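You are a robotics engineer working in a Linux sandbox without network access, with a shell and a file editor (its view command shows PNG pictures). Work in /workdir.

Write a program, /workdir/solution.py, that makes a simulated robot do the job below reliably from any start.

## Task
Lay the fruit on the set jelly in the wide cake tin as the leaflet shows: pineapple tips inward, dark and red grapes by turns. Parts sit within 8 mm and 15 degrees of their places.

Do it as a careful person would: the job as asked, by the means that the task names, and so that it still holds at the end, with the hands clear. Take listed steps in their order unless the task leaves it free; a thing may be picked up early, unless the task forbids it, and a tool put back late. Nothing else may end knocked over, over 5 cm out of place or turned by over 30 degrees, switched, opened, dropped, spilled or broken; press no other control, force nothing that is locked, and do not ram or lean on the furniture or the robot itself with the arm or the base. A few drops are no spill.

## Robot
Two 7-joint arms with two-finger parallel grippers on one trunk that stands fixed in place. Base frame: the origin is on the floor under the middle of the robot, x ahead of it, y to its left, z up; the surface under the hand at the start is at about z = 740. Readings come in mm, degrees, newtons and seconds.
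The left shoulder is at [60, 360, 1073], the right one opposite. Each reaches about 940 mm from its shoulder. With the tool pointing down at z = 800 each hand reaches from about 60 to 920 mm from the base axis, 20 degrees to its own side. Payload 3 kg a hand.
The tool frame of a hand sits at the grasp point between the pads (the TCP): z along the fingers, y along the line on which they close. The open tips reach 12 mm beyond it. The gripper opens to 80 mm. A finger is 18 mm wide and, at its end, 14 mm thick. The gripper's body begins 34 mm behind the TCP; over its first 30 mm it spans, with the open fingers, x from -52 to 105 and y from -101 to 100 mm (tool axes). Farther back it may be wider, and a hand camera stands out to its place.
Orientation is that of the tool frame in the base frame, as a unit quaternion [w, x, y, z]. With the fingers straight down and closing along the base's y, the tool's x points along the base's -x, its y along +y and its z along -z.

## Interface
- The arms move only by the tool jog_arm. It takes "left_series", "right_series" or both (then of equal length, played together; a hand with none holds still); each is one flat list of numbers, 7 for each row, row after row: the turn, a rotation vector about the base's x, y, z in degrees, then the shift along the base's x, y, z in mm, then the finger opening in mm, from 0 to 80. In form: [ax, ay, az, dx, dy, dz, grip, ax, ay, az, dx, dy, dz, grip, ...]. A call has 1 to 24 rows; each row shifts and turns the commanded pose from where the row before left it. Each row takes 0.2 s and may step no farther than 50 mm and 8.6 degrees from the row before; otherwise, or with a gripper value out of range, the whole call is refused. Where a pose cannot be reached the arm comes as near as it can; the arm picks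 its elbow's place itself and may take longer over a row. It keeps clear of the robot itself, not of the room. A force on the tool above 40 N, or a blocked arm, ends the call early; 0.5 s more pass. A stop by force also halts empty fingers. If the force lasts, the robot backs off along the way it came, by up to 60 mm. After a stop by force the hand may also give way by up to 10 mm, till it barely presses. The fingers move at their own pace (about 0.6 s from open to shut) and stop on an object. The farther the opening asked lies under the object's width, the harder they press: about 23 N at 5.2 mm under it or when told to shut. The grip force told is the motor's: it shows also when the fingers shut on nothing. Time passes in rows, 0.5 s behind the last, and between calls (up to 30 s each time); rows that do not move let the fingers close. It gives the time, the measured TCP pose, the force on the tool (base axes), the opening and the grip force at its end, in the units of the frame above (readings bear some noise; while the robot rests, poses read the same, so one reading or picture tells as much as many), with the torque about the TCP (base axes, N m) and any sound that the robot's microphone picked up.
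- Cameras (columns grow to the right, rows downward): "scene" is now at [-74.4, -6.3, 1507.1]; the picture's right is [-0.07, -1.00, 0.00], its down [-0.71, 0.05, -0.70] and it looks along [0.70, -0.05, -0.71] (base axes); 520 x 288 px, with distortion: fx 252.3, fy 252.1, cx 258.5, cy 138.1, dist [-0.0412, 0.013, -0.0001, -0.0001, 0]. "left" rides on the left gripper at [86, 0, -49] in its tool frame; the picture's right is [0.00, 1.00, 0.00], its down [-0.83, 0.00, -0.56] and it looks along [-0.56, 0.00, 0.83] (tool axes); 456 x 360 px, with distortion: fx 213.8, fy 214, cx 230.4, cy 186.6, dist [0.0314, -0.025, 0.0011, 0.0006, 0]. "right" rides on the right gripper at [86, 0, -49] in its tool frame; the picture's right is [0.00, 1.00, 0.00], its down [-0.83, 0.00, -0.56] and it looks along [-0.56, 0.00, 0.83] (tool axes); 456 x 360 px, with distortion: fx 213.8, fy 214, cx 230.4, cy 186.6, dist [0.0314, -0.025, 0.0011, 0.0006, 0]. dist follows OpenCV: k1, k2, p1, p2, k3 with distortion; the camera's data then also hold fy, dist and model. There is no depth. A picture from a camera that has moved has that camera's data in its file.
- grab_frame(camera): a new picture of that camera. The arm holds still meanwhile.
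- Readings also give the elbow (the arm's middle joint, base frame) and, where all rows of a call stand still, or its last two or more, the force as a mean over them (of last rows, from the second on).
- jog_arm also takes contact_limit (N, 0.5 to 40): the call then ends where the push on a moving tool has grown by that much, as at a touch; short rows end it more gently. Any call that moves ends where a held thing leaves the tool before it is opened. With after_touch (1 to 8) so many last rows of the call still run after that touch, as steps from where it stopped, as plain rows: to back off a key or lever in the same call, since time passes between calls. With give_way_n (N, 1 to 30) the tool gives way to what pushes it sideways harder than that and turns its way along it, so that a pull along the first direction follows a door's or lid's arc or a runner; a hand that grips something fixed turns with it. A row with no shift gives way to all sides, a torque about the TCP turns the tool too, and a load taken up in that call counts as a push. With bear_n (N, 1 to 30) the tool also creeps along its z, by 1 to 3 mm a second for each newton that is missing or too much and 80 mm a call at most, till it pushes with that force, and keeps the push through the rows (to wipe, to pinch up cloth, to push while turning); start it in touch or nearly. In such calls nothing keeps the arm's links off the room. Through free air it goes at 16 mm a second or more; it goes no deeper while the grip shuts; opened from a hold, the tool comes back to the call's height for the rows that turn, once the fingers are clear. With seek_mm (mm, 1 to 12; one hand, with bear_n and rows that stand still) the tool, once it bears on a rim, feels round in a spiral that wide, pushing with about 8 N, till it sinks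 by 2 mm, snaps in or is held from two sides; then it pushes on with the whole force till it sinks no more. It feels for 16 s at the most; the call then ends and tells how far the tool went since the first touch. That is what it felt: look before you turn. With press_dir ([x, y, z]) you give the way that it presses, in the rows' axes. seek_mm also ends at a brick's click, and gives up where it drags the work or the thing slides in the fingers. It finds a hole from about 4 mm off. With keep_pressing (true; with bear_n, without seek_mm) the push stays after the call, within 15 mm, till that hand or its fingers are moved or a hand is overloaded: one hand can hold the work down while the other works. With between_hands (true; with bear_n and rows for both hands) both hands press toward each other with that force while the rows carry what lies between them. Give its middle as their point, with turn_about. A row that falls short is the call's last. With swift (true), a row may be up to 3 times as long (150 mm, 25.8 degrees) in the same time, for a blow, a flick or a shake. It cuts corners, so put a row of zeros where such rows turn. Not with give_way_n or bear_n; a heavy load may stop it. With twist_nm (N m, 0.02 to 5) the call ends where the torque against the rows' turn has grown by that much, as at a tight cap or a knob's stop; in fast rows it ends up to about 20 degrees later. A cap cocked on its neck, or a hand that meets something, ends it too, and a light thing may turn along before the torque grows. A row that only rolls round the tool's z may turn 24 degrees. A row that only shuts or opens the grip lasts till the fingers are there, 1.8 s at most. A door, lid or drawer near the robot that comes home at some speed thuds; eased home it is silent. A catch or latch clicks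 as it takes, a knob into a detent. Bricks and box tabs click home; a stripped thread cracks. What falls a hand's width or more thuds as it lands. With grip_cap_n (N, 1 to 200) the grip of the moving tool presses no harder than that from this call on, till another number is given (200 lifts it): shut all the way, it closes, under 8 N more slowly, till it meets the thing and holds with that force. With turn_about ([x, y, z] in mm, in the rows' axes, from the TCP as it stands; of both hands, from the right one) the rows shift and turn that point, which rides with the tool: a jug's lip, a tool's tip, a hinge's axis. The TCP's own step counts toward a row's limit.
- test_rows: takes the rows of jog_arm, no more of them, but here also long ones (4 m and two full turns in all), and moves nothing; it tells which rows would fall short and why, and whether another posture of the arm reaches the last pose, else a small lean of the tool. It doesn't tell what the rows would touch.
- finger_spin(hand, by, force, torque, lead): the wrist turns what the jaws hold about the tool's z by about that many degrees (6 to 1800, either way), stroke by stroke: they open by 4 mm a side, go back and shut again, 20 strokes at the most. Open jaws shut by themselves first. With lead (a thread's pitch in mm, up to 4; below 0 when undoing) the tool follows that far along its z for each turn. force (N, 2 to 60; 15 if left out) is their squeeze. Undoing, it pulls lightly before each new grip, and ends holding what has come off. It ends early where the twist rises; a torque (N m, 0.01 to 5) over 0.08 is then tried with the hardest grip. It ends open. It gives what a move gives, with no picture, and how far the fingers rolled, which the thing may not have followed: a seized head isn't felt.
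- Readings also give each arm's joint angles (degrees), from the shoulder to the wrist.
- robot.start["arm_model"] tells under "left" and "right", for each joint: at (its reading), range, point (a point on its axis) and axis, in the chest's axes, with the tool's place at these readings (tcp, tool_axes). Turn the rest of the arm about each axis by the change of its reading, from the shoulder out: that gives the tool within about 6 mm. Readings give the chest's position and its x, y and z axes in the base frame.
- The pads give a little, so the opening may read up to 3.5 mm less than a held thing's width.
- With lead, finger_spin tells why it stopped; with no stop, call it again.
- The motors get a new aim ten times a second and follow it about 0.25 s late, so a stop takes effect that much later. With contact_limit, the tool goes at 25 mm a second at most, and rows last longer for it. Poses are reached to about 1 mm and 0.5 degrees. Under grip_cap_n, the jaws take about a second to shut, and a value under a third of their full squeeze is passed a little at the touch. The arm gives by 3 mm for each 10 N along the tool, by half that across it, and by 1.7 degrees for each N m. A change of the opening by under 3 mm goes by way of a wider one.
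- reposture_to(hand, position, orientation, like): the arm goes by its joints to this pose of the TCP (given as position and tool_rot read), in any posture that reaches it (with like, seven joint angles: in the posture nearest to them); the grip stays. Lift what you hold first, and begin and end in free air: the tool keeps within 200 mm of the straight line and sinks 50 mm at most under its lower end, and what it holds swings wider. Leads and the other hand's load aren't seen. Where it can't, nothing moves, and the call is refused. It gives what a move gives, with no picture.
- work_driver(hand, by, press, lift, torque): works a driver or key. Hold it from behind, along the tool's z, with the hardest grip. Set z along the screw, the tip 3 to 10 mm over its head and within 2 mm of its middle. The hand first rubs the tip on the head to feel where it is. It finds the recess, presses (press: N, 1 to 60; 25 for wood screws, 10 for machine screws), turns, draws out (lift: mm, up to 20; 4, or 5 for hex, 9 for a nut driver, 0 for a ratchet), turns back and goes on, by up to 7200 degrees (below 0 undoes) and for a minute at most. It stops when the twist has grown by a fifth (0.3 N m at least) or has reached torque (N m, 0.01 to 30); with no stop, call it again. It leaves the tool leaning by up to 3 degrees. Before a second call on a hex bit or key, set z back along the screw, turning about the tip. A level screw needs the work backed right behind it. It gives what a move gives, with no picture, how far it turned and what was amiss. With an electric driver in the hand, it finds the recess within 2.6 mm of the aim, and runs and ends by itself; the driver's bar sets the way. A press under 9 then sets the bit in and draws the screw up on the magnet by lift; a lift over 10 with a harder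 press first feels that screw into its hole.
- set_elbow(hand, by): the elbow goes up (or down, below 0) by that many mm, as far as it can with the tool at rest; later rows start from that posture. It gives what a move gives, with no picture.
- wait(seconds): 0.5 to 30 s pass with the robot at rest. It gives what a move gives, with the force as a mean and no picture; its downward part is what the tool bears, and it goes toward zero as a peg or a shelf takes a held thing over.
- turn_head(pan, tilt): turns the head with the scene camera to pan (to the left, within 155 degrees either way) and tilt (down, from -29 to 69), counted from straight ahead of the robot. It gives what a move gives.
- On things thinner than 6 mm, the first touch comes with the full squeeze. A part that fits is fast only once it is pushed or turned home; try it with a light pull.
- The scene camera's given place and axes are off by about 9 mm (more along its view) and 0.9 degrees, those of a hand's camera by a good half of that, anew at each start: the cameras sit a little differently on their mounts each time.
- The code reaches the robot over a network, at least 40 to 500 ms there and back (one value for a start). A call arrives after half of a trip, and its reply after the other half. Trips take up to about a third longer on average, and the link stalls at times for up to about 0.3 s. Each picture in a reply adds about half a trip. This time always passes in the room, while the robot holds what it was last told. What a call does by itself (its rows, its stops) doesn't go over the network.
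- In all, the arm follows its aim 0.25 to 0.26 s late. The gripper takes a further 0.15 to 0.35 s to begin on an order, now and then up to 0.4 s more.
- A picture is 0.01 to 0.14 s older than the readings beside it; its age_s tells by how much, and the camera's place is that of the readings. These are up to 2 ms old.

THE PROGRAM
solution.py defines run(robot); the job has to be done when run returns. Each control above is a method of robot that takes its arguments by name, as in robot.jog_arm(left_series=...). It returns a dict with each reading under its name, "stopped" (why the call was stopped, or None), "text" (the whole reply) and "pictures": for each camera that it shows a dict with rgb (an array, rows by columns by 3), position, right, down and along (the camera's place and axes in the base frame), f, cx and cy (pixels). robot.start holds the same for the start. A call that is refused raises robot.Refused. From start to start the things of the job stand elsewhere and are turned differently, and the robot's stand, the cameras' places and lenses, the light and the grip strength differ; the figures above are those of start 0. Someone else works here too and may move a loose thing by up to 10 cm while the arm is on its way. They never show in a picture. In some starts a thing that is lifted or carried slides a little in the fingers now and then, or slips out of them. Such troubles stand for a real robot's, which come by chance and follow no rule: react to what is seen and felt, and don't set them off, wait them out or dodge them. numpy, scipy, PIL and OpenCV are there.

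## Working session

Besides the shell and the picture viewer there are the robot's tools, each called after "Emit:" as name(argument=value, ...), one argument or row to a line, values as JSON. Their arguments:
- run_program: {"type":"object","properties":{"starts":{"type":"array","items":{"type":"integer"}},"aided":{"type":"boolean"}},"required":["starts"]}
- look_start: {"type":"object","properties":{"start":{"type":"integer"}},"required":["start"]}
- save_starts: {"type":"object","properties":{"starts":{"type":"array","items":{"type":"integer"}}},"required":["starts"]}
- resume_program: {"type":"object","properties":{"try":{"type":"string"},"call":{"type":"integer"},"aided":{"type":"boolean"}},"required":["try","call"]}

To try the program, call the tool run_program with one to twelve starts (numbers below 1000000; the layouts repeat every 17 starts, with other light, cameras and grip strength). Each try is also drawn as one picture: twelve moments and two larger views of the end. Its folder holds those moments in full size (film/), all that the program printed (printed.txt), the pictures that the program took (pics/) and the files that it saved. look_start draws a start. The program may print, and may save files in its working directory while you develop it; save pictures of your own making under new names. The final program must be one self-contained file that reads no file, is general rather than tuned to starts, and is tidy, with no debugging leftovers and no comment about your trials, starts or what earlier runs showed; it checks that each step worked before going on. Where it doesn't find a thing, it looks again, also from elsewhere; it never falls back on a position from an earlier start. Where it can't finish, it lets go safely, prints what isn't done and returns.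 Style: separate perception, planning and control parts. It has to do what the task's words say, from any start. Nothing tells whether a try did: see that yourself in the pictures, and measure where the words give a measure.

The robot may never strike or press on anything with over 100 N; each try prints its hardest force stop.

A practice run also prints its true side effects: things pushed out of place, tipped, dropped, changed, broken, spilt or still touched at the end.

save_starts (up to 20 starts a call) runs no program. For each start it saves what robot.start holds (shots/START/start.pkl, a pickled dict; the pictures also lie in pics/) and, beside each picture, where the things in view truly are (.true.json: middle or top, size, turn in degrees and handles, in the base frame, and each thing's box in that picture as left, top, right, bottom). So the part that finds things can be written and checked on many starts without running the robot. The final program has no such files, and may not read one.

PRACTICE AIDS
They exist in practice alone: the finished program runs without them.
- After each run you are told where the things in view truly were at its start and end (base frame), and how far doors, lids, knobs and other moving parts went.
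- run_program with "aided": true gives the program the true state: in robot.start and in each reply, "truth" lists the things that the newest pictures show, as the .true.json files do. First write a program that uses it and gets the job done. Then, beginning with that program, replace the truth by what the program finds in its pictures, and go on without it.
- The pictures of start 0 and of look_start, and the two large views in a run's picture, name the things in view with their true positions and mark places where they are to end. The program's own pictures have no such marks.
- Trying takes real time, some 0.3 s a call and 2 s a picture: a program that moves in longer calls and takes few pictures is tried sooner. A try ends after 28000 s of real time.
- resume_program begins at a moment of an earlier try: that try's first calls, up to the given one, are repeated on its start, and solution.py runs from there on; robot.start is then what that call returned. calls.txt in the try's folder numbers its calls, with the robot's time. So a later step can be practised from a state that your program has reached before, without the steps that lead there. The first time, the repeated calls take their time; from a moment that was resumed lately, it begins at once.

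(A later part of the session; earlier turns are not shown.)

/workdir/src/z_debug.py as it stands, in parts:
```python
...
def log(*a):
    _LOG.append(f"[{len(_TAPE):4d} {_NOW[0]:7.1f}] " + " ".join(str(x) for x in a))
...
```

Emit:
run_program(
  starts=[51,53,55,56,57,58,59,60,64,65,66,67],
  aided=true,
)

```text
start 51: the program ran to its end; ended at 836 s after 519 calls; force stops 0; side effects: none; picture: runs/025_start51/film.png
truly, at the start (base frame, mm): wide cake tin middle [636.0, 98.0, 759.0], turned -6.0 degrees; pineapple wedge middle [750.0, 385.0, 751.0], turned -155.0 degrees; kiwi round middle [720.0, -311.0, 746.0], turned -96.0 degrees; pineapple wedge middle [675.0, 350.0, 751.0], turned -84.0 degrees; kiwi round middle [838.0, -361.0, 746.0], turned 66.0 degrees; pineapple wedge middle [837.0, 376.0, 751.0], turned 42.0 degrees; kiwi round middle [628.0, -345.0, 746.0], turned -127.0 degrees; pineapple wedge middle [523.0, 286.0, 747.0], turned 87.0 degrees; kiwi round middle [825.0, -5.0, 746.0], turned 113.0 degrees; pineapple wedge middle [819.0, 117.0, 747.0], turned -96.0 degrees; kiwi round middle [666.0, -181.0, 750.0], turned -72.0 degrees; pineapple wedge middle [762.0, 533.0, 747.0], turned 23.0 degrees; kiwi round middle [586.0, -212.0, 746.0], turned -131.0 degrees; dark grape half middle [576.0, 313.0, 748.0], turned 6.0 degrees; red grape half middle [838.0, -232.0, 752.0], turned -1.0 degrees; dark grape half middle [880.0, 279.0, 752.0], turned 65.0 degrees
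truly, at the end (base frame, mm): wide cake tin middle [637.0, 100.0, 759.0], turned -5.0 degrees; pineapple wedge middle [562.0, 101.0, 763.0], turned -178.0 degrees; kiwi round middle [575.0, 135.0, 762.0], turned -108.0 degrees; pineapple wedge middle [601.0, 37.0, 763.0], turned -119.0 degrees; kiwi round middle [700.0, 63.0, 762.0], turned -62.0 degrees; pineapple wedge middle [676.0, 35.0, 763.0], turned -59.0 degrees; kiwi round middle [574.0, 62.0, 762.0], turned -129.0 degrees; pineapple wedge middle [676.0, 166.0, 763.0], turned 59.0 degrees; kiwi round middle [700.0, 133.0, 762.0], turned -157.0 degrees; pineapple wedge middle [601.0, 164.0, 763.0], turned 120.0 degrees; kiwi round middle [639.0, 27.0, 762.0], turned -122.0 degrees; pineapple wedge middle [710.0, 99.0, 763.0], turned -1.0 degrees; kiwi round middle [634.0, 171.0, 762.0], turned -70.0 degrees; dark grape half middle [634.0, 29.0, 776.0], turned 6.0 degrees; red grape half middle [637.0, 172.0, 776.0], turned 21.0 degrees; dark grape half middle [699.0, 137.0, 776.0], turned 66.0 degrees
Looking again: the pineapple wedge has slipped out.
Looking again: the fingers did not get the kiwi round.
Looking again: the fingers did not get the dark grape half.
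The fruit lies in the tin as the leaflet shows.
calls 517 time 836 cpu 73

start 53: the program ran to its end; ended at 807 s after 475 calls; force stops 0; side effects: none; picture: runs/025_start53/film.png
truly, at the start (base frame, mm): wide cake tin middle [652.0, 103.0, 759.0], turned -87.0 degrees; pineapple wedge middle [606.0, 536.0, 747.0], turned -41.0 degrees; kiwi round middle [564.0, -227.0, 750.0], turned 26.0 degrees; pineapple wedge middle [446.0, 362.0, 747.0], turned 52.0 degrees; kiwi round middle [436.0, -79.0, 746.0], turned -70.0 degrees; pineapple wedge middle [632.0, 352.0, 751.0], turned 35.0 degrees; kiwi round middle [660.0, -165.0, 750.0], turned 4.0 degrees; pineapple wedge middle [589.0, 419.0, 751.0], turned -90.0 degrees; kiwi round middle [603.0, -92.0, 750.0], turned 25.0 degrees; pineapple wedge middle [450.0, 430.0, 747.0], turned 137.0 degrees; kiwi round middle [634.0, -338.0, 746.0], turned 148.0 degrees; pineapple wedge middle [621.0, 289.0, 751.0], turned 127.0 degrees; kiwi round middle [868.0, -184.0, 746.0], turned 67.0 degrees; dark grape half middle [461.0, 162.0, 748.0], turned 21.0 degrees; red grape half middle [620.0, -228.0, 752.0], turned -21.0 degrees; red grape half middle [729.0, -186.0, 752.0], turned -151.0 degrees
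truly, at the end (base frame, mm): wide cake tin middle [652.0, 103.0, 759.0], turned -87.0 degrees; pineapple wedge middle [617.0, 39.0, 763.0], turned -119.0 degrees; kiwi round middle [653.0, 31.0, 762.0], turned -34.0 degrees; pineapple wedge middle [729.0, 104.0, 763.0], turned -2.0 degrees; kiwi round middle [652.0, 174.0, 762.0], turned -60.0 degrees; pineapple wedge middle [690.0, 168.0, 763.0], turned 59.0 degrees; kiwi round middle [591.0, 66.0, 762.0], turned 64.0 degrees; pineapple wedge middle [691.0, 38.0, 763.0], turned -60.0 degrees; kiwi round middle [715.0, 66.0, 762.0], turned -15.0 degrees; pineapple wedge middle [614.0, 168.0, 763.0], turned 117.0 degrees; kiwi round middle [591.0, 137.0, 762.0], turned -152.0 degrees; pineapple wedge middle [578.0, 103.0, 763.0], turned -180.0 degrees; kiwi round middle [715.0, 138.0, 762.0], turned 17.0 degrees; dark grape half middle [590.0, 137.0, 776.0], turned 92.0 degrees; red grape half middle [715.0, 66.0, 776.0], turned 19.0 degrees; dark grape half middle [717.0, 138.0, 776.0], turned 118.0 degrees
Looking again: the pineapple wedge does not show as expected.
Looking again: the fingers did not get the dark grape half.
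The fruit lies in the tin as the leaflet shows.
calls 473 time 807 cpu 68

start 55: the program ran to its end; ended at 977 s after 507 calls; force stops 0; side effects: none; picture: runs/025_start55/film.png
truly, at the start (base frame, mm): wide cake tin middle [640.0, 159.0, 759.0], turned -94.0 degrees; pineapple wedge middle [473.0, 140.0, 747.0], turned -79.0 degrees; kiwi round middle [461.0, -33.0, 746.0], turned -51.0 degrees; pineapple wedge middle [540.0, 353.0, 751.0], turned 80.0 degrees; kiwi round middle [743.0, -30.0, 750.0], turned -122.0 degrees; pineapple wedge middle [555.0, 430.0, 751.0], turned -86.0 degrees; kiwi round middle [785.0, -290.0, 746.0], turned -63.0 degrees; pineapple wedge middle [445.0, 486.0, 747.0], turned 15.0 degrees; kiwi round middle [492.0, -184.0, 746.0], turned 162.0 degrees; pineapple wedge middle [693.0, 492.0, 751.0], turned 175.0 degrees; kiwi round middle [572.0, -78.0, 750.0], turned 24.0 degrees; pineapple wedge middle [595.0, 352.0, 751.0], turned -47.0 degrees; kiwi round middle [676.0, -277.0, 746.0], turned 67.0 degrees; dark grape half middle [427.0, 340.0, 748.0], turned -105.0 degrees; red grape half middle [604.0, -17.0, 752.0], turned 71.0 degrees; dark grape half middle [735.0, 390.0, 752.0], turned -3.0 degrees
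truly, at the end (base frame, mm): wide cake tin middle [640.0, 160.0, 759.0], turned -94.0 degrees; pineapple wedge middle [602.0, 95.0, 763.0], turned -120.0 degrees; kiwi round middle [579.0, 195.0, 762.0], turned -71.0 degrees; pineapple wedge middle [563.0, 159.0, 763.0], turned -179.0 degrees; kiwi round middle [704.0, 195.0, 762.0], turned -122.0 degrees; pineapple wedge middle [678.0, 223.0, 763.0], turned 59.0 degrees; kiwi round middle [639.0, 88.0, 762.0], turned -33.0 degrees; pineapple wedge middle [716.0, 159.0, 763.0], turned 0.0 degrees; kiwi round middle [578.0, 124.0, 762.0], turned 112.0 degrees; pineapple wedge middle [603.0, 224.0, 763.0], turned 120.0 degrees; kiwi round middle [640.0, 232.0, 762.0], turned 21.0 degrees; pineapple wedge middle [677.0, 95.0, 763.0], turned -61.0 degrees; kiwi round middle [703.0, 124.0, 762.0], turned -113.0 degrees; dark grape half middle [640.0, 87.0, 776.0], turned -106.0 degrees; red grape half middle [578.0, 125.0, 776.0], turned 71.0 degrees; dark grape half middle [577.0, 197.0, 776.0], turned 27.0 degrees
Looking again: the pineapple wedge does not show as expected.
Looking again: the pineapple wedge does not show as expected.
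Looking again: the pineapple wedge does not show as expected.
Looking again: the fingers did not get the pineapple wedge.
Looking again: the kiwi round has slipped out.
The fruit lies in the tin as the leaflet shows.
calls 505 time 977 cpu 64

start 56: the program ran to its end; ended at 764 s after 490 calls; force stops 0; side effects: none; picture: runs/025_start56/film.png
truly, at the start (base frame, mm): wide cake tin middle [664.0, 205.0, 759.0], turned -87.0 degrees; pineapple wedge middle [746.0, 455.0, 751.0], turned 48.0 degrees; kiwi round middle [646.0, -66.0, 750.0], turned -93.0 degrees; pineapple wedge middle [656.0, 500.0, 751.0], turned -29.0 degrees; kiwi round middle [552.0, -155.0, 750.0], turned 141.0 degrees; pineapple wedge middle [466.0, 451.0, 747.0], turned -173.0 degrees; kiwi round middle [626.0, -284.0, 746.0], turned 124.0 degrees; pineapple wedge middle [678.0, 412.0, 751.0], turned -8.0 degrees; kiwi round middle [709.0, 20.0, 750.0], turned -20.0 degrees; pineapple wedge middle [593.0, 522.0, 751.0], turned 117.0 degrees; kiwi round middle [428.0, -118.0, 746.0], turned 92.0 degrees; pineapple wedge middle [894.0, 499.0, 747.0], turned -15.0 degrees; kiwi round middle [838.0, -92.0, 746.0], turned -52.0 degrees; dark grape half middle [665.0, 638.0, 748.0], turned -74.0 degrees; red grape half middle [656.0, -212.0, 748.0], turned -6.0 degrees; dark grape half middle [475.0, 619.0, 748.0], turned 153.0 degrees
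truly, at the end (base frame, mm): wide cake tin middle [664.0, 205.0, 759.0], turned -87.0 degrees; pineapple wedge middle [627.0, 271.0, 763.0], turned 118.0 degrees; kiwi round middle [727.0, 167.0, 762.0], turned -63.0 degrees; pineapple wedge middle [701.0, 142.0, 763.0], turned -59.0 degrees; kiwi round middle [602.0, 240.0, 762.0], turned -159.0 degrees; pineapple wedge middle [589.0, 205.0, 763.0], turned -179.0 degrees; kiwi round middle [664.0, 134.0, 762.0], turned 124.0 degrees; pineapple wedge middle [702.0, 271.0, 763.0], turned 61.0 degrees; kiwi round middle [727.0, 239.0, 762.0], turned -20.0 degrees; pineapple wedge middle [739.0, 205.0, 763.0], turned 2.0 degrees; kiwi round middle [665.0, 278.0, 762.0], turned 122.0 degrees; pineapple wedge middle [627.0, 140.0, 763.0], turned -120.0 degrees; kiwi round middle [603.0, 169.0, 762.0], turned -103.0 degrees; dark grape half middle [664.0, 134.0, 776.0], turned -84.0 degrees; red grape half middle [665.0, 276.0, 776.0], turned 34.0 degrees; dark grape half middle [728.0, 243.0, 776.0], turned -144.0 degrees
Looking again: the pineapple wedge does not show as expected.
Looking again: it is not sure how the pineapple wedge lies.
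The fruit lies in the tin as the leaflet shows.
calls 488 time 764 cpu 73

start 57: the program ran to its end; ended at 966 s after 584 calls; force stops 0; side effects: none; picture: runs/025_start57/film.png
truly, at the start (base frame, mm): wide cake tin middle [604.0, 57.0, 759.0], turned -90.0 degrees; pineapple wedge middle [671.0, 470.0, 747.0], turned 11.0 degrees; kiwi round middle [723.0, -386.0, 746.0], turned -69.0 degrees; pineapple wedge middle [458.0, 311.0, 747.0], turned -52.0 degrees; kiwi round middle [768.0, -304.0, 750.0], turned 58.0 degrees; pineapple wedge middle [776.0, 239.0, 751.0], turned 51.0 degrees; kiwi round middle [445.0, -95.0, 746.0], turned 82.0 degrees; pineapple wedge middle [546.0, 484.0, 747.0], turned 2.0 degrees; kiwi round middle [756.0, -124.0, 750.0], turned -18.0 degrees; pineapple wedge middle [912.0, 299.0, 747.0], turned -86.0 degrees; kiwi round middle [611.0, -145.0, 750.0], turned 66.0 degrees; pineapple wedge middle [799.0, 446.0, 747.0], turned 135.0 degrees; kiwi round middle [608.0, -227.0, 750.0], turned -33.0 degrees; dark grape half middle [603.0, 257.0, 752.0], turned 175.0 degrees; red grape half middle [497.0, -174.0, 748.0], turned 140.0 degrees; dark grape half middle [831.0, 348.0, 748.0], turned -88.0 degrees
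truly, at the end (base frame, mm): wide cake tin middle [604.0, 56.0, 759.0], turned -90.0 degrees; pineapple wedge middle [641.0, 122.0, 763.0], turned 59.0 degrees; kiwi round middle [604.0, 129.0, 762.0], turned -68.0 degrees; pineapple wedge middle [642.0, -7.0, 763.0], turned -60.0 degrees; kiwi round middle [667.0, 21.0, 762.0], turned 29.0 degrees; pineapple wedge middle [564.0, -7.0, 763.0], turned -120.0 degrees; kiwi round middle [541.0, 20.0, 762.0], turned 93.0 degrees; pineapple wedge middle [678.0, 56.0, 763.0], turned 1.0 degrees; kiwi round middle [541.0, 92.0, 762.0], turned -6.0 degrees; pineapple wedge middle [528.0, 57.0, 763.0], turned 179.0 degrees; kiwi round middle [605.0, -15.0, 762.0], turned 36.0 degrees; pineapple wedge middle [566.0, 122.0, 763.0], turned 120.0 degrees; kiwi round middle [667.0, 95.0, 762.0], turned 58.0 degrees; dark grape half middle [542.0, 94.0, 776.0], turned -134.0 degrees; red grape half middle [604.0, 128.0, 776.0], turned 141.0 degrees; dark grape half middle [665.0, 93.0, 776.0], turned -118.0 degrees
Looking again: the pineapple wedge has slipped out.
Looking again: the fingers did not get the pineapple wedge.
Looking again: the fingers did not get the pineapple wedge.
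Looking again: the fingers did not get the pineapple wedge.
Looking again: it is not sure how the pineapple wedge lies.
Looking again: it is not sure how the pineapple wedge lies.
The fruit lies in the tin as the leaflet shows.
calls 582 time 966 cpu 99

start 58: the program ran to its end; ended at 780 s after 478 calls; force stops 0; side effects: none; picture: runs/025_start58/film.png
truly, at the start (base frame, mm): wide cake tin middle [641.0, 58.0, 759.0], turned -92.0 degrees; pineapple wedge middle [670.0, 479.0, 747.0], turned 156.0 degrees; kiwi round middle [575.0, -215.0, 750.0], turned -90.0 degrees; pineapple wedge middle [493.0, 497.0, 747.0], turned -29.0 degrees; kiwi round middle [553.0, -138.0, 750.0], turned 103.0 degrees; pineapple wedge middle [575.0, 515.0, 747.0], turned 62.0 degrees; kiwi round middle [676.0, -233.0, 750.0], turned 109.0 degrees; pineapple wedge middle [551.0, 397.0, 751.0], turned -113.0 degrees; kiwi round middle [408.0, -342.0, 746.0], turned 47.0 degrees; pineapple wedge middle [498.0, 327.0, 747.0], turned -101.0 degrees; kiwi round middle [776.0, -146.0, 750.0], turned 174.0 degrees; pineapple wedge middle [737.0, 296.0, 751.0], turned 87.0 degrees; kiwi round middle [679.0, -139.0, 750.0], turned 150.0 degrees; dark grape half middle [844.0, 378.0, 748.0], turned 96.0 degrees; red grape half middle [484.0, -8.0, 748.0], turned -150.0 degrees; dark grape half middle [613.0, 283.0, 752.0], turned -64.0 degrees
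truly, at the end (base frame, mm): wide cake tin middle [641.0, 57.0, 759.0], turned -92.0 degrees; pineapple wedge middle [566.0, 57.0, 763.0], turned -178.0 degrees; kiwi round middle [704.0, 92.0, 762.0], turned -80.0 degrees; pineapple wedge middle [717.0, 58.0, 763.0], turned 0.0 degrees; kiwi round middle [578.0, 93.0, 762.0], turned 71.0 degrees; pineapple wedge middle [677.0, 122.0, 763.0], turned 61.0 degrees; kiwi round middle [642.0, -13.0, 762.0], turned 140.0 degrees; pineapple wedge middle [602.0, 121.0, 763.0], turned 120.0 degrees; kiwi round middle [704.0, 20.0, 762.0], turned 48.0 degrees; pineapple wedge middle [602.0, -9.0, 763.0], turned -118.0 degrees; kiwi round middle [642.0, 128.0, 762.0], turned 124.0 degrees; pineapple wedge middle [677.0, -8.0, 763.0], turned -59.0 degrees; kiwi round middle [577.0, 22.0, 762.0], turned 170.0 degrees; dark grape half middle [579.0, 93.0, 776.0], turned 144.0 degrees; red grape half middle [703.0, 23.0, 776.0], turned -149.0 degrees; dark grape half middle [641.0, -15.0, 776.0], turned -54.0 degrees
Looking again: the pineapple wedge does not show as expected.
Looking again: the pineapple wedge does not show as expected.
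Looking again: the fingers did not get the pineapple wedge.
Looking again: the pineapple wedge does not show as expected.
The fruit lies in the tin as the leaflet shows.
calls 476 time 780 cpu 71

start 59: the program ran to its end; ended at 894 s after 506 calls; force stops 0; side effects: none; picture: runs/025_start59/film.png
truly, at the start (base frame, mm): wide cake tin middle [659.0, 84.0, 759.0], turned -90.0 degrees; pineapple wedge middle [478.0, 223.0, 747.0], turned -15.0 degrees; kiwi round middle [648.0, -106.0, 750.0], turned -21.0 degrees; pineapple wedge middle [618.0, 446.0, 751.0], turned -138.0 degrees; kiwi round middle [664.0, -222.0, 750.0], turned 34.0 degrees; pineapple wedge middle [591.0, 510.0, 747.0], turned 85.0 degrees; kiwi round middle [760.0, -101.0, 750.0], turned -78.0 degrees; pineapple wedge middle [576.0, 356.0, 751.0], turned 164.0 degrees; kiwi round middle [439.0, -62.0, 746.0], turned -46.0 degrees; pineapple wedge middle [448.0, 439.0, 747.0], turned 162.0 degrees; kiwi round middle [651.0, -414.0, 746.0], turned -73.0 degrees; pineapple wedge middle [857.0, 505.0, 747.0], turned -179.0 degrees; kiwi round middle [919.0, -171.0, 746.0], turned -145.0 degrees; dark grape half middle [670.0, 337.0, 752.0], turned 106.0 degrees; red grape half middle [748.0, -230.0, 752.0], turned -124.0 degrees; dark grape half middle [721.0, 442.0, 752.0], turned -58.0 degrees
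truly, at the end (base frame, mm): wide cake tin middle [659.0, 84.0, 759.0], turned -90.0 degrees; pineapple wedge middle [735.0, 83.0, 763.0], turned -2.0 degrees; kiwi round middle [720.0, 120.0, 762.0], turned -21.0 degrees; pineapple wedge middle [696.0, 19.0, 763.0], turned -59.0 degrees; kiwi round middle [597.0, 49.0, 762.0], turned 95.0 degrees; pineapple wedge middle [695.0, 152.0, 763.0], turned 54.0 degrees; kiwi round middle [654.0, 12.0, 762.0], turned -48.0 degrees; pineapple wedge middle [582.0, 83.0, 763.0], turned -178.0 degrees; kiwi round middle [660.0, 153.0, 762.0], turned -35.0 degrees; pineapple wedge middle [618.0, 150.0, 763.0], turned 119.0 degrees; kiwi round middle [597.0, 119.0, 762.0], turned -43.0 degrees; pineapple wedge middle [621.0, 18.0, 763.0], turned -119.0 degrees; kiwi round middle [721.0, 47.0, 762.0], turned 15.0 degrees; dark grape half middle [658.0, 10.0, 776.0], turned 106.0 degrees; red grape half middle [723.0, 49.0, 776.0], turned -84.0 degrees; dark grape half middle [722.0, 119.0, 776.0], turned -169.0 degrees
Looking again: the pineapple wedge does not show as expected.
Looking again: the pineapple wedge does not show as expected.
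Looking again: the fingers met something on their way down.
The fruit lies in the tin as the leaflet shows.
calls 504 time 894 cpu 65

start 60: the program ran to its end; ended at 801 s after 459 calls; force stops 0; side effects: none; picture: runs/025_start60/film.png
truly, at the start (base frame, mm): wide cake tin middle [625.0, 88.0, 759.0], turned -90.0 degrees; pineapple wedge middle [420.0, 439.0, 747.0], turned -123.0 degrees; kiwi round middle [546.0, -219.0, 750.0], turned -156.0 degrees; pineapple wedge middle [480.0, 444.0, 747.0], turned 117.0 degrees; kiwi round middle [887.0, -174.0, 746.0], turned 142.0 degrees; pineapple wedge middle [555.0, 416.0, 751.0], turned -151.0 degrees; kiwi round middle [622.0, -169.0, 750.0], turned 52.0 degrees; pineapple wedge middle [463.0, 372.0, 747.0], turned 55.0 degrees; kiwi round middle [761.0, -79.0, 750.0], turned 44.0 degrees; pineapple wedge middle [614.0, 367.0, 751.0], turned 116.0 degrees; kiwi round middle [726.0, -248.0, 750.0], turned 32.0 degrees; pineapple wedge middle [863.0, 537.0, 747.0], turned -116.0 degrees; kiwi round middle [456.0, -187.0, 746.0], turned -78.0 degrees; dark grape half middle [676.0, 558.0, 748.0], turned -117.0 degrees; red grape half middle [670.0, -106.0, 752.0], turned -13.0 degrees; dark grape half middle [750.0, 432.0, 752.0], turned 7.0 degrees
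truly, at the end (base frame, mm): wide cake tin middle [625.0, 88.0, 759.0], turned -90.0 degrees; pineapple wedge middle [586.0, 22.0, 763.0], turned -122.0 degrees; kiwi round middle [688.0, 50.0, 762.0], turned 114.0 degrees; pineapple wedge middle [551.0, 85.0, 763.0], turned 179.0 degrees; kiwi round middle [688.0, 123.0, 762.0], turned 173.0 degrees; pineapple wedge middle [700.0, 88.0, 763.0], turned 0.0 degrees; kiwi round middle [625.0, 160.0, 762.0], turned 52.0 degrees; pineapple wedge middle [662.0, 154.0, 763.0], turned 61.0 degrees; kiwi round middle [562.0, 125.0, 762.0], turned 54.0 degrees; pineapple wedge middle [588.0, 152.0, 763.0], turned 121.0 degrees; kiwi round middle [562.0, 52.0, 762.0], turned 31.0 degrees; pineapple wedge middle [662.0, 21.0, 763.0], turned -58.0 degrees; kiwi round middle [625.0, 15.0, 762.0], turned -69.0 degrees; dark grape half middle [561.0, 124.0, 776.0], turned -87.0 degrees; red grape half middle [687.0, 52.0, 776.0], turned -13.0 degrees; dark grape half middle [624.0, 16.0, 776.0], turned 8.0 degrees
Looking again: the pineapple wedge does not show as expected.
Looking again: the kiwi round does not show as expected.
The fruit lies in the tin as the leaflet shows.
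calls 457 time 801 cpu 64

start 64: the program ran to its end; ended at 844 s after 535 calls; force stops 0; side effects: none; picture: runs/025_start64/film.png
truly, at the start (base frame, mm): wide cake tin middle [698.0, 196.0, 759.0], turned -85.0 degrees; pineapple wedge middle [800.0, 654.0, 747.0], turned -142.0 degrees; kiwi round middle [726.0, -6.0, 750.0], turned -79.0 degrees; pineapple wedge middle [623.0, 429.0, 751.0], turned -132.0 degrees; kiwi round middle [637.0, 25.0, 750.0], turned 81.0 degrees; pineapple wedge middle [732.0, 396.0, 751.0], turned 6.0 degrees; kiwi round middle [515.0, 188.0, 746.0], turned 117.0 degrees; pineapple wedge middle [547.0, 586.0, 747.0], turned 17.0 degrees; kiwi round middle [456.0, -151.0, 746.0], turned 130.0 degrees; pineapple wedge middle [745.0, 529.0, 751.0], turned -130.0 degrees; kiwi round middle [687.0, -248.0, 746.0], turned 71.0 degrees; pineapple wedge middle [809.0, 408.0, 751.0], turned -8.0 degrees; kiwi round middle [790.0, -66.0, 750.0], turned -11.0 degrees; dark grape half middle [712.0, 627.0, 748.0], turned 172.0 degrees; red grape half middle [624.0, -164.0, 752.0], turned -28.0 degrees; dark grape half middle [513.0, 361.0, 748.0], turned -23.0 degrees
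truly, at the end (base frame, mm): wide cake tin middle [703.0, 194.0, 759.0], turned -84.0 degrees; pineapple wedge middle [626.0, 193.0, 763.0], turned -178.0 degrees; kiwi round middle [639.0, 158.0, 762.0], turned -78.0 degrees; pineapple wedge middle [666.0, 128.0, 763.0], turned -120.0 degrees; kiwi round middle [763.0, 229.0, 762.0], turned 82.0 degrees; pineapple wedge middle [742.0, 130.0, 763.0], turned -62.0 degrees; kiwi round middle [641.0, 230.0, 762.0], turned 178.0 degrees; pineapple wedge middle [739.0, 260.0, 763.0], turned 60.0 degrees; kiwi round middle [702.0, 123.0, 762.0], turned 121.0 degrees; pineapple wedge middle [666.0, 260.0, 763.0], turned 121.0 degrees; kiwi round middle [700.0, 265.0, 762.0], turned 66.0 degrees; pineapple wedge middle [777.0, 195.0, 763.0], turned -1.0 degrees; kiwi round middle [763.0, 158.0, 762.0], turned 90.0 degrees; dark grape half middle [766.0, 230.0, 776.0], turned -128.0 degrees; red grape half middle [702.0, 265.0, 776.0], turned -28.0 degrees; dark grape half middle [704.0, 122.0, 776.0], turned -22.0 degrees
Looking again: the pineapple wedge has slipped out.
Looking again: the pineapple wedge has slipped out.
Looking again: the pineapple wedge does not show as expected.
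Looking again: the tin may have been moved.
The fruit lies in the tin as the leaflet shows.
calls 533 time 844 cpu 87

start 65: the program ran to its end; ended at 993 s after 500 calls; force stops 0; side effects: none; picture: runs/025_start65/film.png
truly, at the start (base frame, mm): wide cake tin middle [600.0, 153.0, 759.0], turned -89.0 degrees; pineapple wedge middle [427.0, 381.0, 747.0], turned -111.0 degrees; kiwi round middle [587.0, -60.0, 750.0], turned -178.0 degrees; pineapple wedge middle [410.0, 448.0, 747.0], turned -92.0 degrees; kiwi round middle [488.0, -27.0, 746.0], turned 92.0 degrees; pineapple wedge middle [878.0, 575.0, 747.0], turned -89.0 degrees; kiwi round middle [868.0, -176.0, 746.0], turned -31.0 degrees; pineapple wedge middle [849.0, 444.0, 747.0], turned 33.0 degrees; kiwi round middle [650.0, -47.0, 750.0], turned -92.0 degrees; pineapple wedge middle [460.0, 512.0, 747.0], turned -146.0 degrees; kiwi round middle [727.0, -127.0, 750.0], turned -3.0 degrees; pineapple wedge middle [773.0, 426.0, 751.0], turned -180.0 degrees; kiwi round middle [642.0, -147.0, 750.0], turned -69.0 degrees; dark grape half middle [552.0, 377.0, 752.0], turned -106.0 degrees; red grape half middle [534.0, -199.0, 752.0], turned 108.0 degrees; dark grape half middle [866.0, 382.0, 748.0], turned -22.0 degrees
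truly, at the end (base frame, mm): wide cake tin middle [599.0, 153.0, 759.0], turned -89.0 degrees; pineapple wedge middle [636.0, 87.0, 763.0], turned -59.0 degrees; kiwi round middle [537.0, 115.0, 762.0], turned 172.0 degrees; pineapple wedge middle [523.0, 153.0, 763.0], turned -178.0 degrees; kiwi round middle [599.0, 224.0, 762.0], turned 92.0 degrees; pineapple wedge middle [562.0, 217.0, 763.0], turned 118.0 degrees; kiwi round middle [663.0, 189.0, 762.0], turned 59.0 degrees; pineapple wedge middle [637.0, 219.0, 763.0], turned 60.0 degrees; kiwi round middle [663.0, 116.0, 762.0], turned -62.0 degrees; pineapple wedge middle [562.0, 87.0, 763.0], turned -121.0 degrees; kiwi round middle [537.0, 190.0, 762.0], turned 56.0 degrees; pineapple wedge middle [674.0, 153.0, 763.0], turned 0.0 degrees; kiwi round middle [599.0, 81.0, 762.0], turned -39.0 degrees; dark grape half middle [599.0, 82.0, 776.0], turned -106.0 degrees; red grape half middle [600.0, 227.0, 776.0], turned 108.0 degrees; dark grape half middle [660.0, 189.0, 776.0], turned -23.0 degrees
Looking again: the pineapple wedge has slipped out.
The fruit lies in the tin as the leaflet shows.
calls 498 time 993 cpu 64

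start 66: the program ran to its end; ended at 1035 s after 509 calls; force stops 0; side effects: none; picture: runs/025_start66/film.png
truly, at the start (base frame, mm): wide cake tin middle [660.0, 210.0, 759.0], turned -89.0 degrees; pineapple wedge middle [764.0, 539.0, 751.0], turned 67.0 degrees; kiwi round middle [690.0, -233.0, 746.0], turned 96.0 degrees; pineapple wedge middle [657.0, 483.0, 751.0], turned 80.0 degrees; kiwi round middle [497.0, -174.0, 746.0], turned -138.0 degrees; pineapple wedge middle [537.0, 633.0, 747.0], turned 121.0 degrees; kiwi round middle [418.0, 69.0, 746.0], turned 168.0 degrees; pineapple wedge middle [914.0, 529.0, 747.0], turned -144.0 degrees; kiwi round middle [739.0, -72.0, 750.0], turned -49.0 degrees; pineapple wedge middle [437.0, 378.0, 747.0], turned -6.0 degrees; kiwi round middle [620.0, -252.0, 746.0], turned -22.0 degrees; pineapple wedge middle [449.0, 261.0, 747.0], turned 174.0 degrees; kiwi round middle [591.0, -81.0, 750.0], turned 10.0 degrees; dark grape half middle [710.0, 475.0, 752.0], turned -10.0 degrees; red grape half middle [814.0, -112.0, 748.0], turned -70.0 degrees; dark grape half middle [788.0, 616.0, 748.0], turned -10.0 degrees
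truly, at the end (base frame, mm): wide cake tin middle [660.0, 210.0, 759.0], turned -89.0 degrees; pineapple wedge middle [697.0, 144.0, 763.0], turned -61.0 degrees; kiwi round middle [723.0, 246.0, 762.0], turned 37.0 degrees; pineapple wedge middle [698.0, 274.0, 763.0], turned 61.0 degrees; kiwi round middle [597.0, 173.0, 762.0], turned 141.0 degrees; pineapple wedge middle [624.0, 274.0, 763.0], turned 120.0 degrees; kiwi round middle [596.0, 246.0, 762.0], turned 168.0 degrees; pineapple wedge middle [623.0, 143.0, 763.0], turned -120.0 degrees; kiwi round middle [660.0, 281.0, 762.0], turned -49.0 degrees; pineapple wedge middle [733.0, 211.0, 763.0], turned 2.0 degrees; kiwi round middle [660.0, 137.0, 762.0], turned -22.0 degrees; pineapple wedge middle [584.0, 211.0, 763.0], turned 180.0 degrees; kiwi round middle [722.0, 177.0, 762.0], turned 9.0 degrees; dark grape half middle [598.0, 245.0, 776.0], turned -10.0 degrees; red grape half middle [597.0, 174.0, 776.0], turned -109.0 degrees; dark grape half middle [660.0, 139.0, 776.0], turned -70.0 degrees
Looking again: the pineapple wedge does not show as expected.
The fruit lies in the tin as the leaflet shows.
calls 507 time 1034 cpu 61

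start 67: the program ran to its end; ended at 727 s after 456 calls; force stops 0; side effects: none; picture: runs/025_start67/film.png
truly, at the start (base frame, mm): wide cake tin middle [628.0, 147.0, 759.0], turned -90.0 degrees; pineapple wedge middle [372.0, 395.0, 747.0], turned -67.0 degrees; kiwi round middle [553.0, -112.0, 750.0], turned 92.0 degrees; pineapple wedge middle [626.0, 364.0, 751.0], turned -138.0 degrees; kiwi round middle [683.0, -166.0, 750.0], turned -23.0 degrees; pineapple wedge middle [854.0, 436.0, 747.0], turned 71.0 degrees; kiwi round middle [677.0, -61.0, 750.0], turned 102.0 degrees; pineapple wedge middle [483.0, 337.0, 747.0], turned 123.0 degrees; kiwi round middle [452.0, 25.0, 746.0], turned 86.0 degrees; pineapple wedge middle [595.0, 601.0, 747.0], turned -120.0 degrees; kiwi round middle [662.0, -312.0, 746.0], turned 25.0 degrees; pineapple wedge middle [476.0, 403.0, 747.0], turned 145.0 degrees; kiwi round middle [391.0, -113.0, 746.0], turned -50.0 degrees; dark grape half middle [736.0, 398.0, 752.0], turned 61.0 degrees; red grape half middle [456.0, -89.0, 748.0], turned 50.0 degrees; dark grape half middle [554.0, 479.0, 752.0], turned 37.0 degrees
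truly, at the end (base frame, mm): wide cake tin middle [628.0, 147.0, 759.0], turned -90.0 degrees; pineapple wedge middle [666.0, 82.0, 763.0], turned -59.0 degrees; kiwi round middle [628.0, 220.0, 762.0], turned 62.0 degrees; pineapple wedge middle [592.0, 82.0, 763.0], turned -122.0 degrees; kiwi round middle [564.0, 114.0, 762.0], turned -53.0 degrees; pineapple wedge middle [704.0, 146.0, 763.0], turned -1.0 degrees; kiwi round middle [694.0, 186.0, 762.0], turned 79.0 degrees; pineapple wedge middle [666.0, 213.0, 763.0], turned 61.0 degrees; kiwi round middle [693.0, 110.0, 762.0], turned 86.0 degrees; pineapple wedge middle [557.0, 147.0, 763.0], turned -178.0 degrees; kiwi round middle [566.0, 183.0, 762.0], turned -5.0 degrees; pineapple wedge middle [590.0, 213.0, 763.0], turned 118.0 degrees; kiwi round middle [628.0, 75.0, 762.0], turned -120.0 degrees; dark grape half middle [566.0, 181.0, 776.0], turned 71.0 degrees; red grape half middle [628.0, 218.0, 776.0], turned 70.0 degrees; dark grape half middle [627.0, 73.0, 776.0], turned 28.0 degrees
Looking again: the fingers met something on their way down.
Looking again: the fingers met something on their way down.
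The fruit lies in the tin as the leaflet shows.
calls 454 time 727 cpu 61
```

```bash
cd /workdir && cp -r runs/025_* keep/ 2>/dev/null; python3 check.py 025 | cut -c1-190; df -h /workdir | tail -1
```

```text
025_start51  hull0:-1.0/0 pine6:2.5/2 kiwi6:3.2/0 dark2:3.2/0 red 1:0.0/0 tinyaw -5 pat -90 | laid 20 studies 3 inspect 7 stopovers 0
     [ 168   281.3]    jog left 15 [675.2, 34.8, 831.2] w 22.3 F [0.0, 0.2, 0.3] STOP stopped in row 15 (left hand): the held thing left the tool
     169 deliver the pineapple wedge has slipped out
     [ 197   322.7]    jog left 4 [673.8, 55.5, 771.7] w 27.2 F [-0.7, -0.3, 0.4] STOP stopped in row 2 (left hand): the held thing left the tool
     255 take the fingers did not get the kiwi round
     [ 403   653.9]    jog left 4 [839.5, 266.9, 767.2] w 16.0 F [0.9, -0.2, 0.3] STOP stopped in row 3 (left hand): the held thing left the tool
     418 take the fingers did not get the dark grape half
025_start53  hull0:-1.0/0 pine6:2.7/3 kiwi6:2.4/0 dark2:2.8/0 red 1:1.2/0 tinyaw -87 pat -90 | laid 20 studies 3 inspect 6 stopovers 1
     173 approach the pineapple wedge does not show as expected
     321 take the fingers did not get the dark grape half
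025_start55  hull0:-1.0/0 pine6:2.2/1 kiwi6:1.9/0 dark2:1.2/0 red 1:1.1/0 tinyaw -94 pat -90 | laid 19 studies 5 inspect 6 stopovers 0
     113 approach the pineapple wedge does not show as expected
     157 approach the pineapple wedge does not show as expected
     186 approach the pineapple wedge does not show as expected
     221 take the fingers did not get the pineapple wedge
     [ 282   543.2]    jog left 4 [571.5, -77.7, 829.9] w 26.1 F [0.3, 0.3, 0.7] STOP stopped in row 4 (left hand): the held thing left the tool
     283 take the kiwi round has slipped out
025_start56  hull0:-1.0/0 pine6:2.0/2 kiwi6:2.1/0 dark2:2.6/0 red 1:1.4/0 tinyaw -87 pat -90 | laid 21 studies 2 inspect 7 stopovers 1
     140 approach the pineapple wedge does not show as expected
     208 deliver it is not sure how the pineapple wedge lies
025_start57  hull0:-1.0/0 pine6:3.2/1 kiwi6:3.1/0 dark2:2.0/0 red 1:0.0/0 tinyaw -90 pat -90 | laid 21 studies 7 inspect 6 stopovers 1
     [ 104   173.6]    jog left 13 [601.8, 305.6, 830.9] w 23.9 F [0.7, -2.7, 0.1] STOP stopped in row 7 (left hand): the held thing left the tool
     105 deliver the pineapple wedge has slipped out
     135 take the fingers did not get the pineapple wedge
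     157 take the fingers did not get the pineapple wedge
     177 take the fingers did not get the pineapple wedge
     202 deliver it is not sure how the pineapple wedge lies
     226 deliver it is not sure how the pineapple wedge lies
     [ 562   921.5]    jog right 4 [558.6, -283.7, 758.3] w 20.2 F [-0.2, 0.9, 0.5] STOP stopped in row 3 (right hand): the held thing left the tool
025_start58  hull0:-1.0/0 pine6:1.8/2 kiwi6:2.2/0 dark2:0.4/0 red 1:2.0/0 tinyaw -92 pat -90 | laid 19 studies 4 inspect 6 stopovers 0
     112 approach the pineapple wedge does not show as expected
     125 approach the pineapple wedge does not show as expected
     157 take the fingers did not get the pineapple wedge
     203 approach the pineapple wedge does not show as expected
025_start59  hull0:-1.0/0 pine6:3.7/6 kiwi6:5.0/0 dark2:2.2/0 red 1:1.9/0 tinyaw -90 pat -90 | laid 21 studies 3 inspect 6 stopovers 1
     131 approach the pineapple wedge does not show as expected
     161 approach the pineapple wedge does not show as expected
     [ 386   682.1]    jog left 6 [367.8, 369.3, 818.8] w 36.9 F [-0.2, -0.5, -0.1] STOP stopped in row 2 (left hand): the arm was blocked (arm near the robot's body)
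     386 take the fingers met something on their way down
025_start60  hull0:-1.0/0 pine6:3.2/2 kiwi6:2.1/0 dark2:1.6/0 red 1:0.4/0 tinyaw -90 pat -90 | laid 20 studies 2 inspect 6 stopovers 1
     128 approach the pineapple wedge does not show as expected
     212 approach the kiwi round does not show as expected
025_start64  hull0:-1.0/0 pine6:2.2/2 kiwi6:3.2/0 dark2:1.0/0 red 1:1.4/0 tinyaw -84 pat -90 | laid 20 studies 4 inspect 7 stopovers 1
     [ 106   179.4]    jog left 4 [746.5, 531.1, 830.2] w 23.5 F [0.5, 0.2, 0.1] STOP stopped in row 4 (left hand): the held thing left the tool
     107 take the pineapple wedge has slipped out
     [ 173   281.4]    jog left 14 [744.4, 505.8, 831.8] w 18.1 F [0.6, -3.4, 2.2] STOP stopped in row 6 (left hand): the held thing left the tool
     174 deliver the pineapple wedge has slipped out
     220 approach the pineapple wedge does not show as expected
     347 deliver the tin may have been moved
025_start65  hull0:-1.0/0 pine6:1.2/2 kiwi6:2.0/0 dark2:1.4/0 red 1:2.2/0 tinyaw -89 pat -90 | laid 23 studies 1 inspect 6 stopovers 1
     [ 118   248.4]    jog left 4 [410.2, 446.6, 829.7] w 17.8 F [0.1, -1.1, -1.0] STOP stopped in row 4 (left hand): the held thing left the tool
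     119 take the pineapple wedge has slipped out
025_start66  hull0:-1.0/0 pine6:2.2/2 kiwi6:3.0/0 dark2:1.1/0 red 1:0.6/0 tinyaw -89 pat -90 | laid 23 studies 1 inspect 6 stopovers 2
     176 approach the pineapple wedge does not show as expected
025_start67  hull0:-1.0/0 pine6:4.0/2 kiwi6:4.7/0 dark2:2.2/0 red 1:1.0/0 tinyaw -90 pat -90 | laid 19 studies 2 inspect 6 stopovers 0
     222 take the fingers met something on their way down
     314 take the fingers met something on their way down
/dev/vda        252G  4.8G   77G   6% /
```

```bash
cd /workdir && cat > seg.sh <<'E'
#!/bin/sh
# seg.sh RUN a b [grep -v pattern]
awk -F'[][]' -v a=$2 -v b=$3 '{n=$2+0} n>=a && n<=b' runs/$1/log.txt | grep -v "${4:-^$}" | grep -v "< choose_move\|< approach\|> approach\|move_one\|< deliver" | sed 's/ yaw -\?0 tilt 0//g; s/stop False//' | cut -c1-${5:-175}
E
chmod +x seg.sh; ./seg.sh 025_start57 104 228 " jog .*w \(79\|80\)"
```

```text
[ 104   173.6]    jog left 13 [601.8, 305.6, 830.9] w 23.9 F [0.7, -2.7, 0.1] STOP stopped in row 7 (left hand): the held thing left the tool
[ 105   178.1] ! deliver the pineapple wedge has slipped out
[ 106   179.9]    jog left 4 [600.3, 309.0, 831.2] w 8.0 F [0.8, -0.7, 0.2] 
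[ 106   179.9] > study [600.3, 309.0, 831.2]
[ 109   181.6]    TRUTH pineapple wedge (649.0, 223.0, 754.0) 44.0 90
[ 115   189.8] REVIEW 3 [600.3, 309.0, 751.9] tin Footing([603.7, 57.9] 0.0 s0.26) cpu 0.0
[ 115   189.8]       dark[602.4, 258.1, 751.9] s0.85
[ 115   189.8] > search pineapple wedge
[ 115   189.8] > study [650.5, 222.4, 751.4]
[ 124   200.0] REVIEW 3 [650.5, 222.4, 751.9] tin Footing([603.7, 57.9] 0.0 s0.26) cpu 1.1
[ 124   200.0]       dark[602.4, 257.9, 751.9] s0.78
[ 124   200.0]       pineapple[647.4, 223.1, 755.3] yaw 44 tilt 89 s0.69
[ 130   218.5]    jog right 20 [647.2, 223.0, 829.4] w 56.3 F [0.6, -0.5, 0.9] 
[ 131   218.5]    confirm False pineapple[647.4, 223.1, 755.3] yaw 44 tilt 89 s0.69 -> pineapple[647.4, 223.1, 755.3] yaw 44 tilt 89 s0.69
[ 131   218.5]    confirm True dark[602.4, 257.9, 751.9] s0.78 -> dark[602.4, 257.9, 751.9] s0.78
[ 133   218.5] > take Grip(right pineapple[647.4, 223.1, 755.3] yaw 44 tilt 89 s0.69 P[647.4, 223.1, 762.3] y95 l-28 b0 open 56.0 stop True)
[ 134   222.8]    jog right 6 [648.1, 223.3, 763.2] w 56.3 F [-1.5, -1.2, 0.2] 
[ 135   228.3]    jog right 4 [648.1, 223.3, 763.2] w 14.8 F [-0.4, 1.0, 0.0] 
[ 135   228.3] ! take the fingers did not get the pineapple wedge
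[ 136   230.0]    jog right 4 [648.1, 223.3, 763.2] w 22.8 F [-1.4, 0.3, -0.8] 
[ 137   231.4]    jog right 4 [647.8, 222.3, 829.5] w 22.8 F [0.7, -0.5, -0.8] 
[ 137   231.4] > study [648.1, 223.3, 763.2]
[ 138   236.0]    jog right 20 [350.0, -449.5, 1000.3] w 22.8 F [-0.1, 1.2, -0.4] 
[ 142   239.9]    TRUTH pineapple wedge (648.0, 225.0, 754.0) 95.0 90
[ 142   239.9]    TRUTH dark grape half (603.0, 256.0, 752.0) 175.0 0
[ 142   239.9]    TRUTH steel fruit tray (660.0, 314.0, 745.0) -90.0 0
[ 148   248.1] REVIEW 3 [648.1, 223.3, 751.9] tin Footing([603.7, 57.9] 0.0 s0.26) cpu 1.1
[ 148   248.1]       dark[602.5, 256.6, 751.9] s0.83
[ 148   248.1]       pineapple[647.3, 225.0, 754.8] yaw 96 tilt 88 s0.74
[ 151   254.5]    jog left 14 [648.1, 224.9, 830.1] w 48.6 F [0.2, -0.8, 0.4] 
[ 152   254.5]    confirm False pineapple[647.3, 225.0, 754.8] yaw 96 tilt 88 s0.74 -> pineapple[647.3, 225.0, 754.8] yaw 96 tilt 88 s0.74
[ 152   254.5]    confirm True dark[602.5, 256.6, 751.9] s0.83 -> dark[602.9, 255.3, 751.9] s0.72
[ 154   254.5] > take Grip(left pineapple[647.3, 225.0, 754.8] yaw 96 tilt 88 s0.74 P[647.3, 225.0, 763.9] y-105 l-14 b0 open 39.0 stop True)
[ 155   258.0]    jog left 4 [648.2, 225.0, 829.7] w 39.9 F [0.0, 0.4, -0.6] 
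[ 156   262.3]    jog left 6 [647.5, 225.6, 764.0] w 37.9 F [-0.5, -0.6, -1.2] 
[ 157   265.3]    jog left 4 [647.5, 225.6, 764.1] w 14.9 F [0.5, -0.3, -0.3] 
[ 157   265.3] ! take the fingers did not get the pineapple wedge
[ 158   266.8]    jog left 4 [647.5, 225.6, 764.2] w 22.9 F [0.6, 0.3, 0.1] 
[ 159   268.2]    jog left 4 [647.3, 225.8, 829.9] w 22.9 F [1.0, 0.6, 0.6] 
[ 159   268.2] > study [647.5, 225.6, 764.1]
[ 162   270.2]    TRUTH pineapple wedge (776.0, 238.0, 751.0) 51.0 0
[ 162   270.2]    TRUTH pineapple wedge (647.0, 226.0, 754.0) 75.0 90
[ 168   278.0] REVIEW 3 [647.5, 225.6, 751.9] tin Footing([603.7, 57.9] 0.0 s0.26) cpu 1.1
[ 168   278.0]       dark[602.8, 256.9, 751.9] s0.86
[ 168   278.0]       pineapple[647.0, 226.6, 754.4] yaw 74 tilt 86 s0.67
[ 171   282.6]    jog left 4 [648.1, 227.5, 830.0] w 67.0 F [-0.5, -0.7, 0.8] 
[ 172   282.6]    confirm False pineapple[647.0, 226.6, 754.4] yaw 74 tilt 86 s0.67 -> pineapple[647.0, 226.6, 754.4] yaw 74 tilt 86 s0.67
[ 172   282.6]    confirm True dark[602.8, 256.9, 751.9] s0.86 -> dark[602.8, 256.9, 751.9] s0.86
[ 174   282.6] > take Grip(left pineapple[647.0, 226.6, 754.4] yaw 74 tilt 86 s0.67 P[647.2, 226.6, 758.4] y90 l0 b0 open 42.0 stop True)
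[ 175   285.0]    jog left 4 [648.2, 227.6, 830.0] w 43.0 F [-0.3, 0.2, 0.1] 
[ 176   289.0]    jog left 6 [646.1, 225.7, 758.4] w 43.0 F [0.5, -0.6, 0.2] 
[ 177   293.7]    jog left 4 [646.2, 225.8, 758.4] w 15.0 F [-0.3, 0.1, 0.1] 
[ 177   293.7] ! take the fingers did not get the pineapple wedge
[ 178   295.3]    jog left 4 [646.2, 225.8, 758.5] w 23.2 F [-0.3, 0.1, 0.6] 
[ 179   296.6]    jog left 4 [646.5, 225.6, 829.6] w 23.2 F [0.1, -0.3, 0.0] 
[ 179   296.6] > study [646.2, 225.8, 758.4]
[ 182   298.6]    TRUTH pineapple wedge (646.0, 225.0, 754.0) 90.0 90
[ 188   306.8] REVIEW 3 [646.2, 225.8, 751.9] tin Footing([603.7, 57.9] 0.0 s0.26) cpu 1.1
[ 188   306.8]       dark[602.5, 256.5, 751.9] s0.86
[ 188   306.8]       pineapple[645.5, 225.3, 754.6] yaw 90 tilt 87 s0.71
[ 191   313.1]    jog left 13 [645.7, 225.8, 829.1] w 37.1 F [0.6, -0.4, -0.4] 
[ 192   313.1]    confirm False pineapple[645.5, 225.3, 754.6] yaw 90 tilt 87 s0.71 -> pineapple[645.5, 225.3, 754.6] yaw 90 tilt 87 s0.71
[ 192   313.1]    confirm True dark[602.5, 256.5, 751.9] s0.86 -> dark[602.5, 256.5, 751.9] s0.86
[ 194   313.1] > take Grip(left pineapple[645.5, 225.3, 754.6] yaw 90 tilt 87 s0.71 P[645.7, 225.4, 760.4] y-80 l15 b0 open 38.0 stop True)
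[ 195   318.2]    jog left 6 [645.4, 225.4, 760.5] w 37.8 F [-0.7, -0.2, -0.8] 
[ 196   321.7]    jog left 4 [645.5, 225.4, 760.8] w 15.0 F [-0.5, -0.9, -0.2] 
[ 197   323.1]    jog left 4 [645.9, 226.2, 830.0] w 15.0 F [-0.3, 0.7, -0.3] 
[ 197   323.1] > deliver Release(Place([663.7, 327.9, 743.9] -60 stopover) P[667.6, 327.1, 769.2] y-189 l-28 b0 open 34.0) True
[ 198   327.2]    jog left 17 [666.9, 325.9, 829.9] w 15.0 F [-0.7, 1.1, -1.1] 
[ 198   327.2] > set_down Release(Place([663.7, 327.9, 743.9] -60 stopover) P[667.6, 327.1, 769.2] y-189 l-28 b0 open 34.0)
[ 199   332.4]    jog left 18 [667.5, 327.8, 767.1] w 15.0 F [-0.3, -0.3, -0.3] STOP stopped in row 16 (left hand): touch
[ 200   334.1]    jog left 4 [667.4, 327.9, 767.1] w 33.9 F [0.3, 1.2, 0.4] 
[ 200   334.1] < set_down pineapple[663.6, 328.6, 751.4] yaw -20 tilt 0 s0.00
[ 201   335.5]    jog left 4 [666.8, 327.4, 829.9] w 33.9 F [-0.2, 0.4, 0.0] 
[ 202   335.5]    TRUTH pineapple wedge (652.0, 330.0, 754.0) -9.0 90
[ 202   335.5] ! deliver it is not sure how the pineapple wedge lies
[ 202   335.5] > study [666.8, 327.4, 829.9]
[ 211   345.6] REVIEW 3 [666.8, 327.4, 751.9] tin Footing([603.7, 57.9] 0.0 s0.26) cpu 1.2
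[ 211   345.6]       pineapple[651.7, 330.8, 755.0] yaw -9 tilt 86 s0.67
[ 214   350.2]    jog left 7 [651.7, 330.6, 829.6] w 62.6 F [0.3, 0.0, -0.1] 
[ 215   350.2]    confirm False pineapple[651.7, 330.8, 755.0] yaw -9 tilt 86 s0.67 -> pineapple[651.7, 330.8, 755.0] yaw -9 tilt 86 s0.67
[ 215   350.2]    confirm False dark[602.5, 256.5, 751.9] s0.86 -> dark[602.5, 256.5, 751.9] s0.86
[ 217   350.2] > take Grip(left pineapple[651.7, 330.8, 755.0] yaw -9 tilt 86 s0.67 P[651.7, 330.8, 761.1] y80 l-28 b0 open 55.0 stop True)
[ 218   352.6]    jog left 4 [651.8, 331.0, 829.5] w 57.1 F [-0.8, -0.1, 0.3] 
[ 219   356.4]    jog left 6 [651.6, 330.7, 761.7] w 54.7 F [0.5, 0.6, 0.0] 
[ 220   360.0]    jog left 4 [651.5, 330.6, 761.6] w 38.1 F [0.2, -0.5, -0.4] 
[ 221   361.4]    jog left 4 [651.5, 331.1, 829.6] w 38.1 F [0.8, -0.2, 0.4] 
[ 221   361.4] > deliver Release(Place([663.7, 327.9, 743.9] -60 stopover) P[668.8, 331.0, 759.8] y31 l50 b0 open 51.0) True
[ 222   364.7]    jog left 14 [669.2, 330.6, 829.8] w 38.1 F [0.4, -0.5, 0.2] 
[ 222   364.7] > set_down Release(Place([663.7, 327.9, 743.9] -60 stopover) P[668.8, 331.0, 759.8] y31 l50 b0 open 51.0)
[ 223   370.2]    jog left 18 [668.4, 331.0, 758.8] w 38.1 F [0.2, 0.6, 0.2] STOP stopped in row 16 (left hand): touch
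[ 224   371.9]    jog left 4 [668.4, 331.0, 758.8] w 51.4 F [-0.2, -0.3, -0.6] 
[ 224   371.9] < set_down pineapple[663.3, 327.9, 751.4] yaw -40 tilt 0 s0.00
[ 225   373.3]    jog left 4 [668.3, 331.2, 829.6] w 51.4 F [0.2, -0.1, 0.1] 
[ 226   373.3]    TRUTH pineapple wedge (663.0, 329.0, 751.0) -41.0 0
[ 226   373.3] ! deliver it is not sure how the pineapple wedge lies
[ 226   373.3] > study [668.3, 331.2, 829.6]
```

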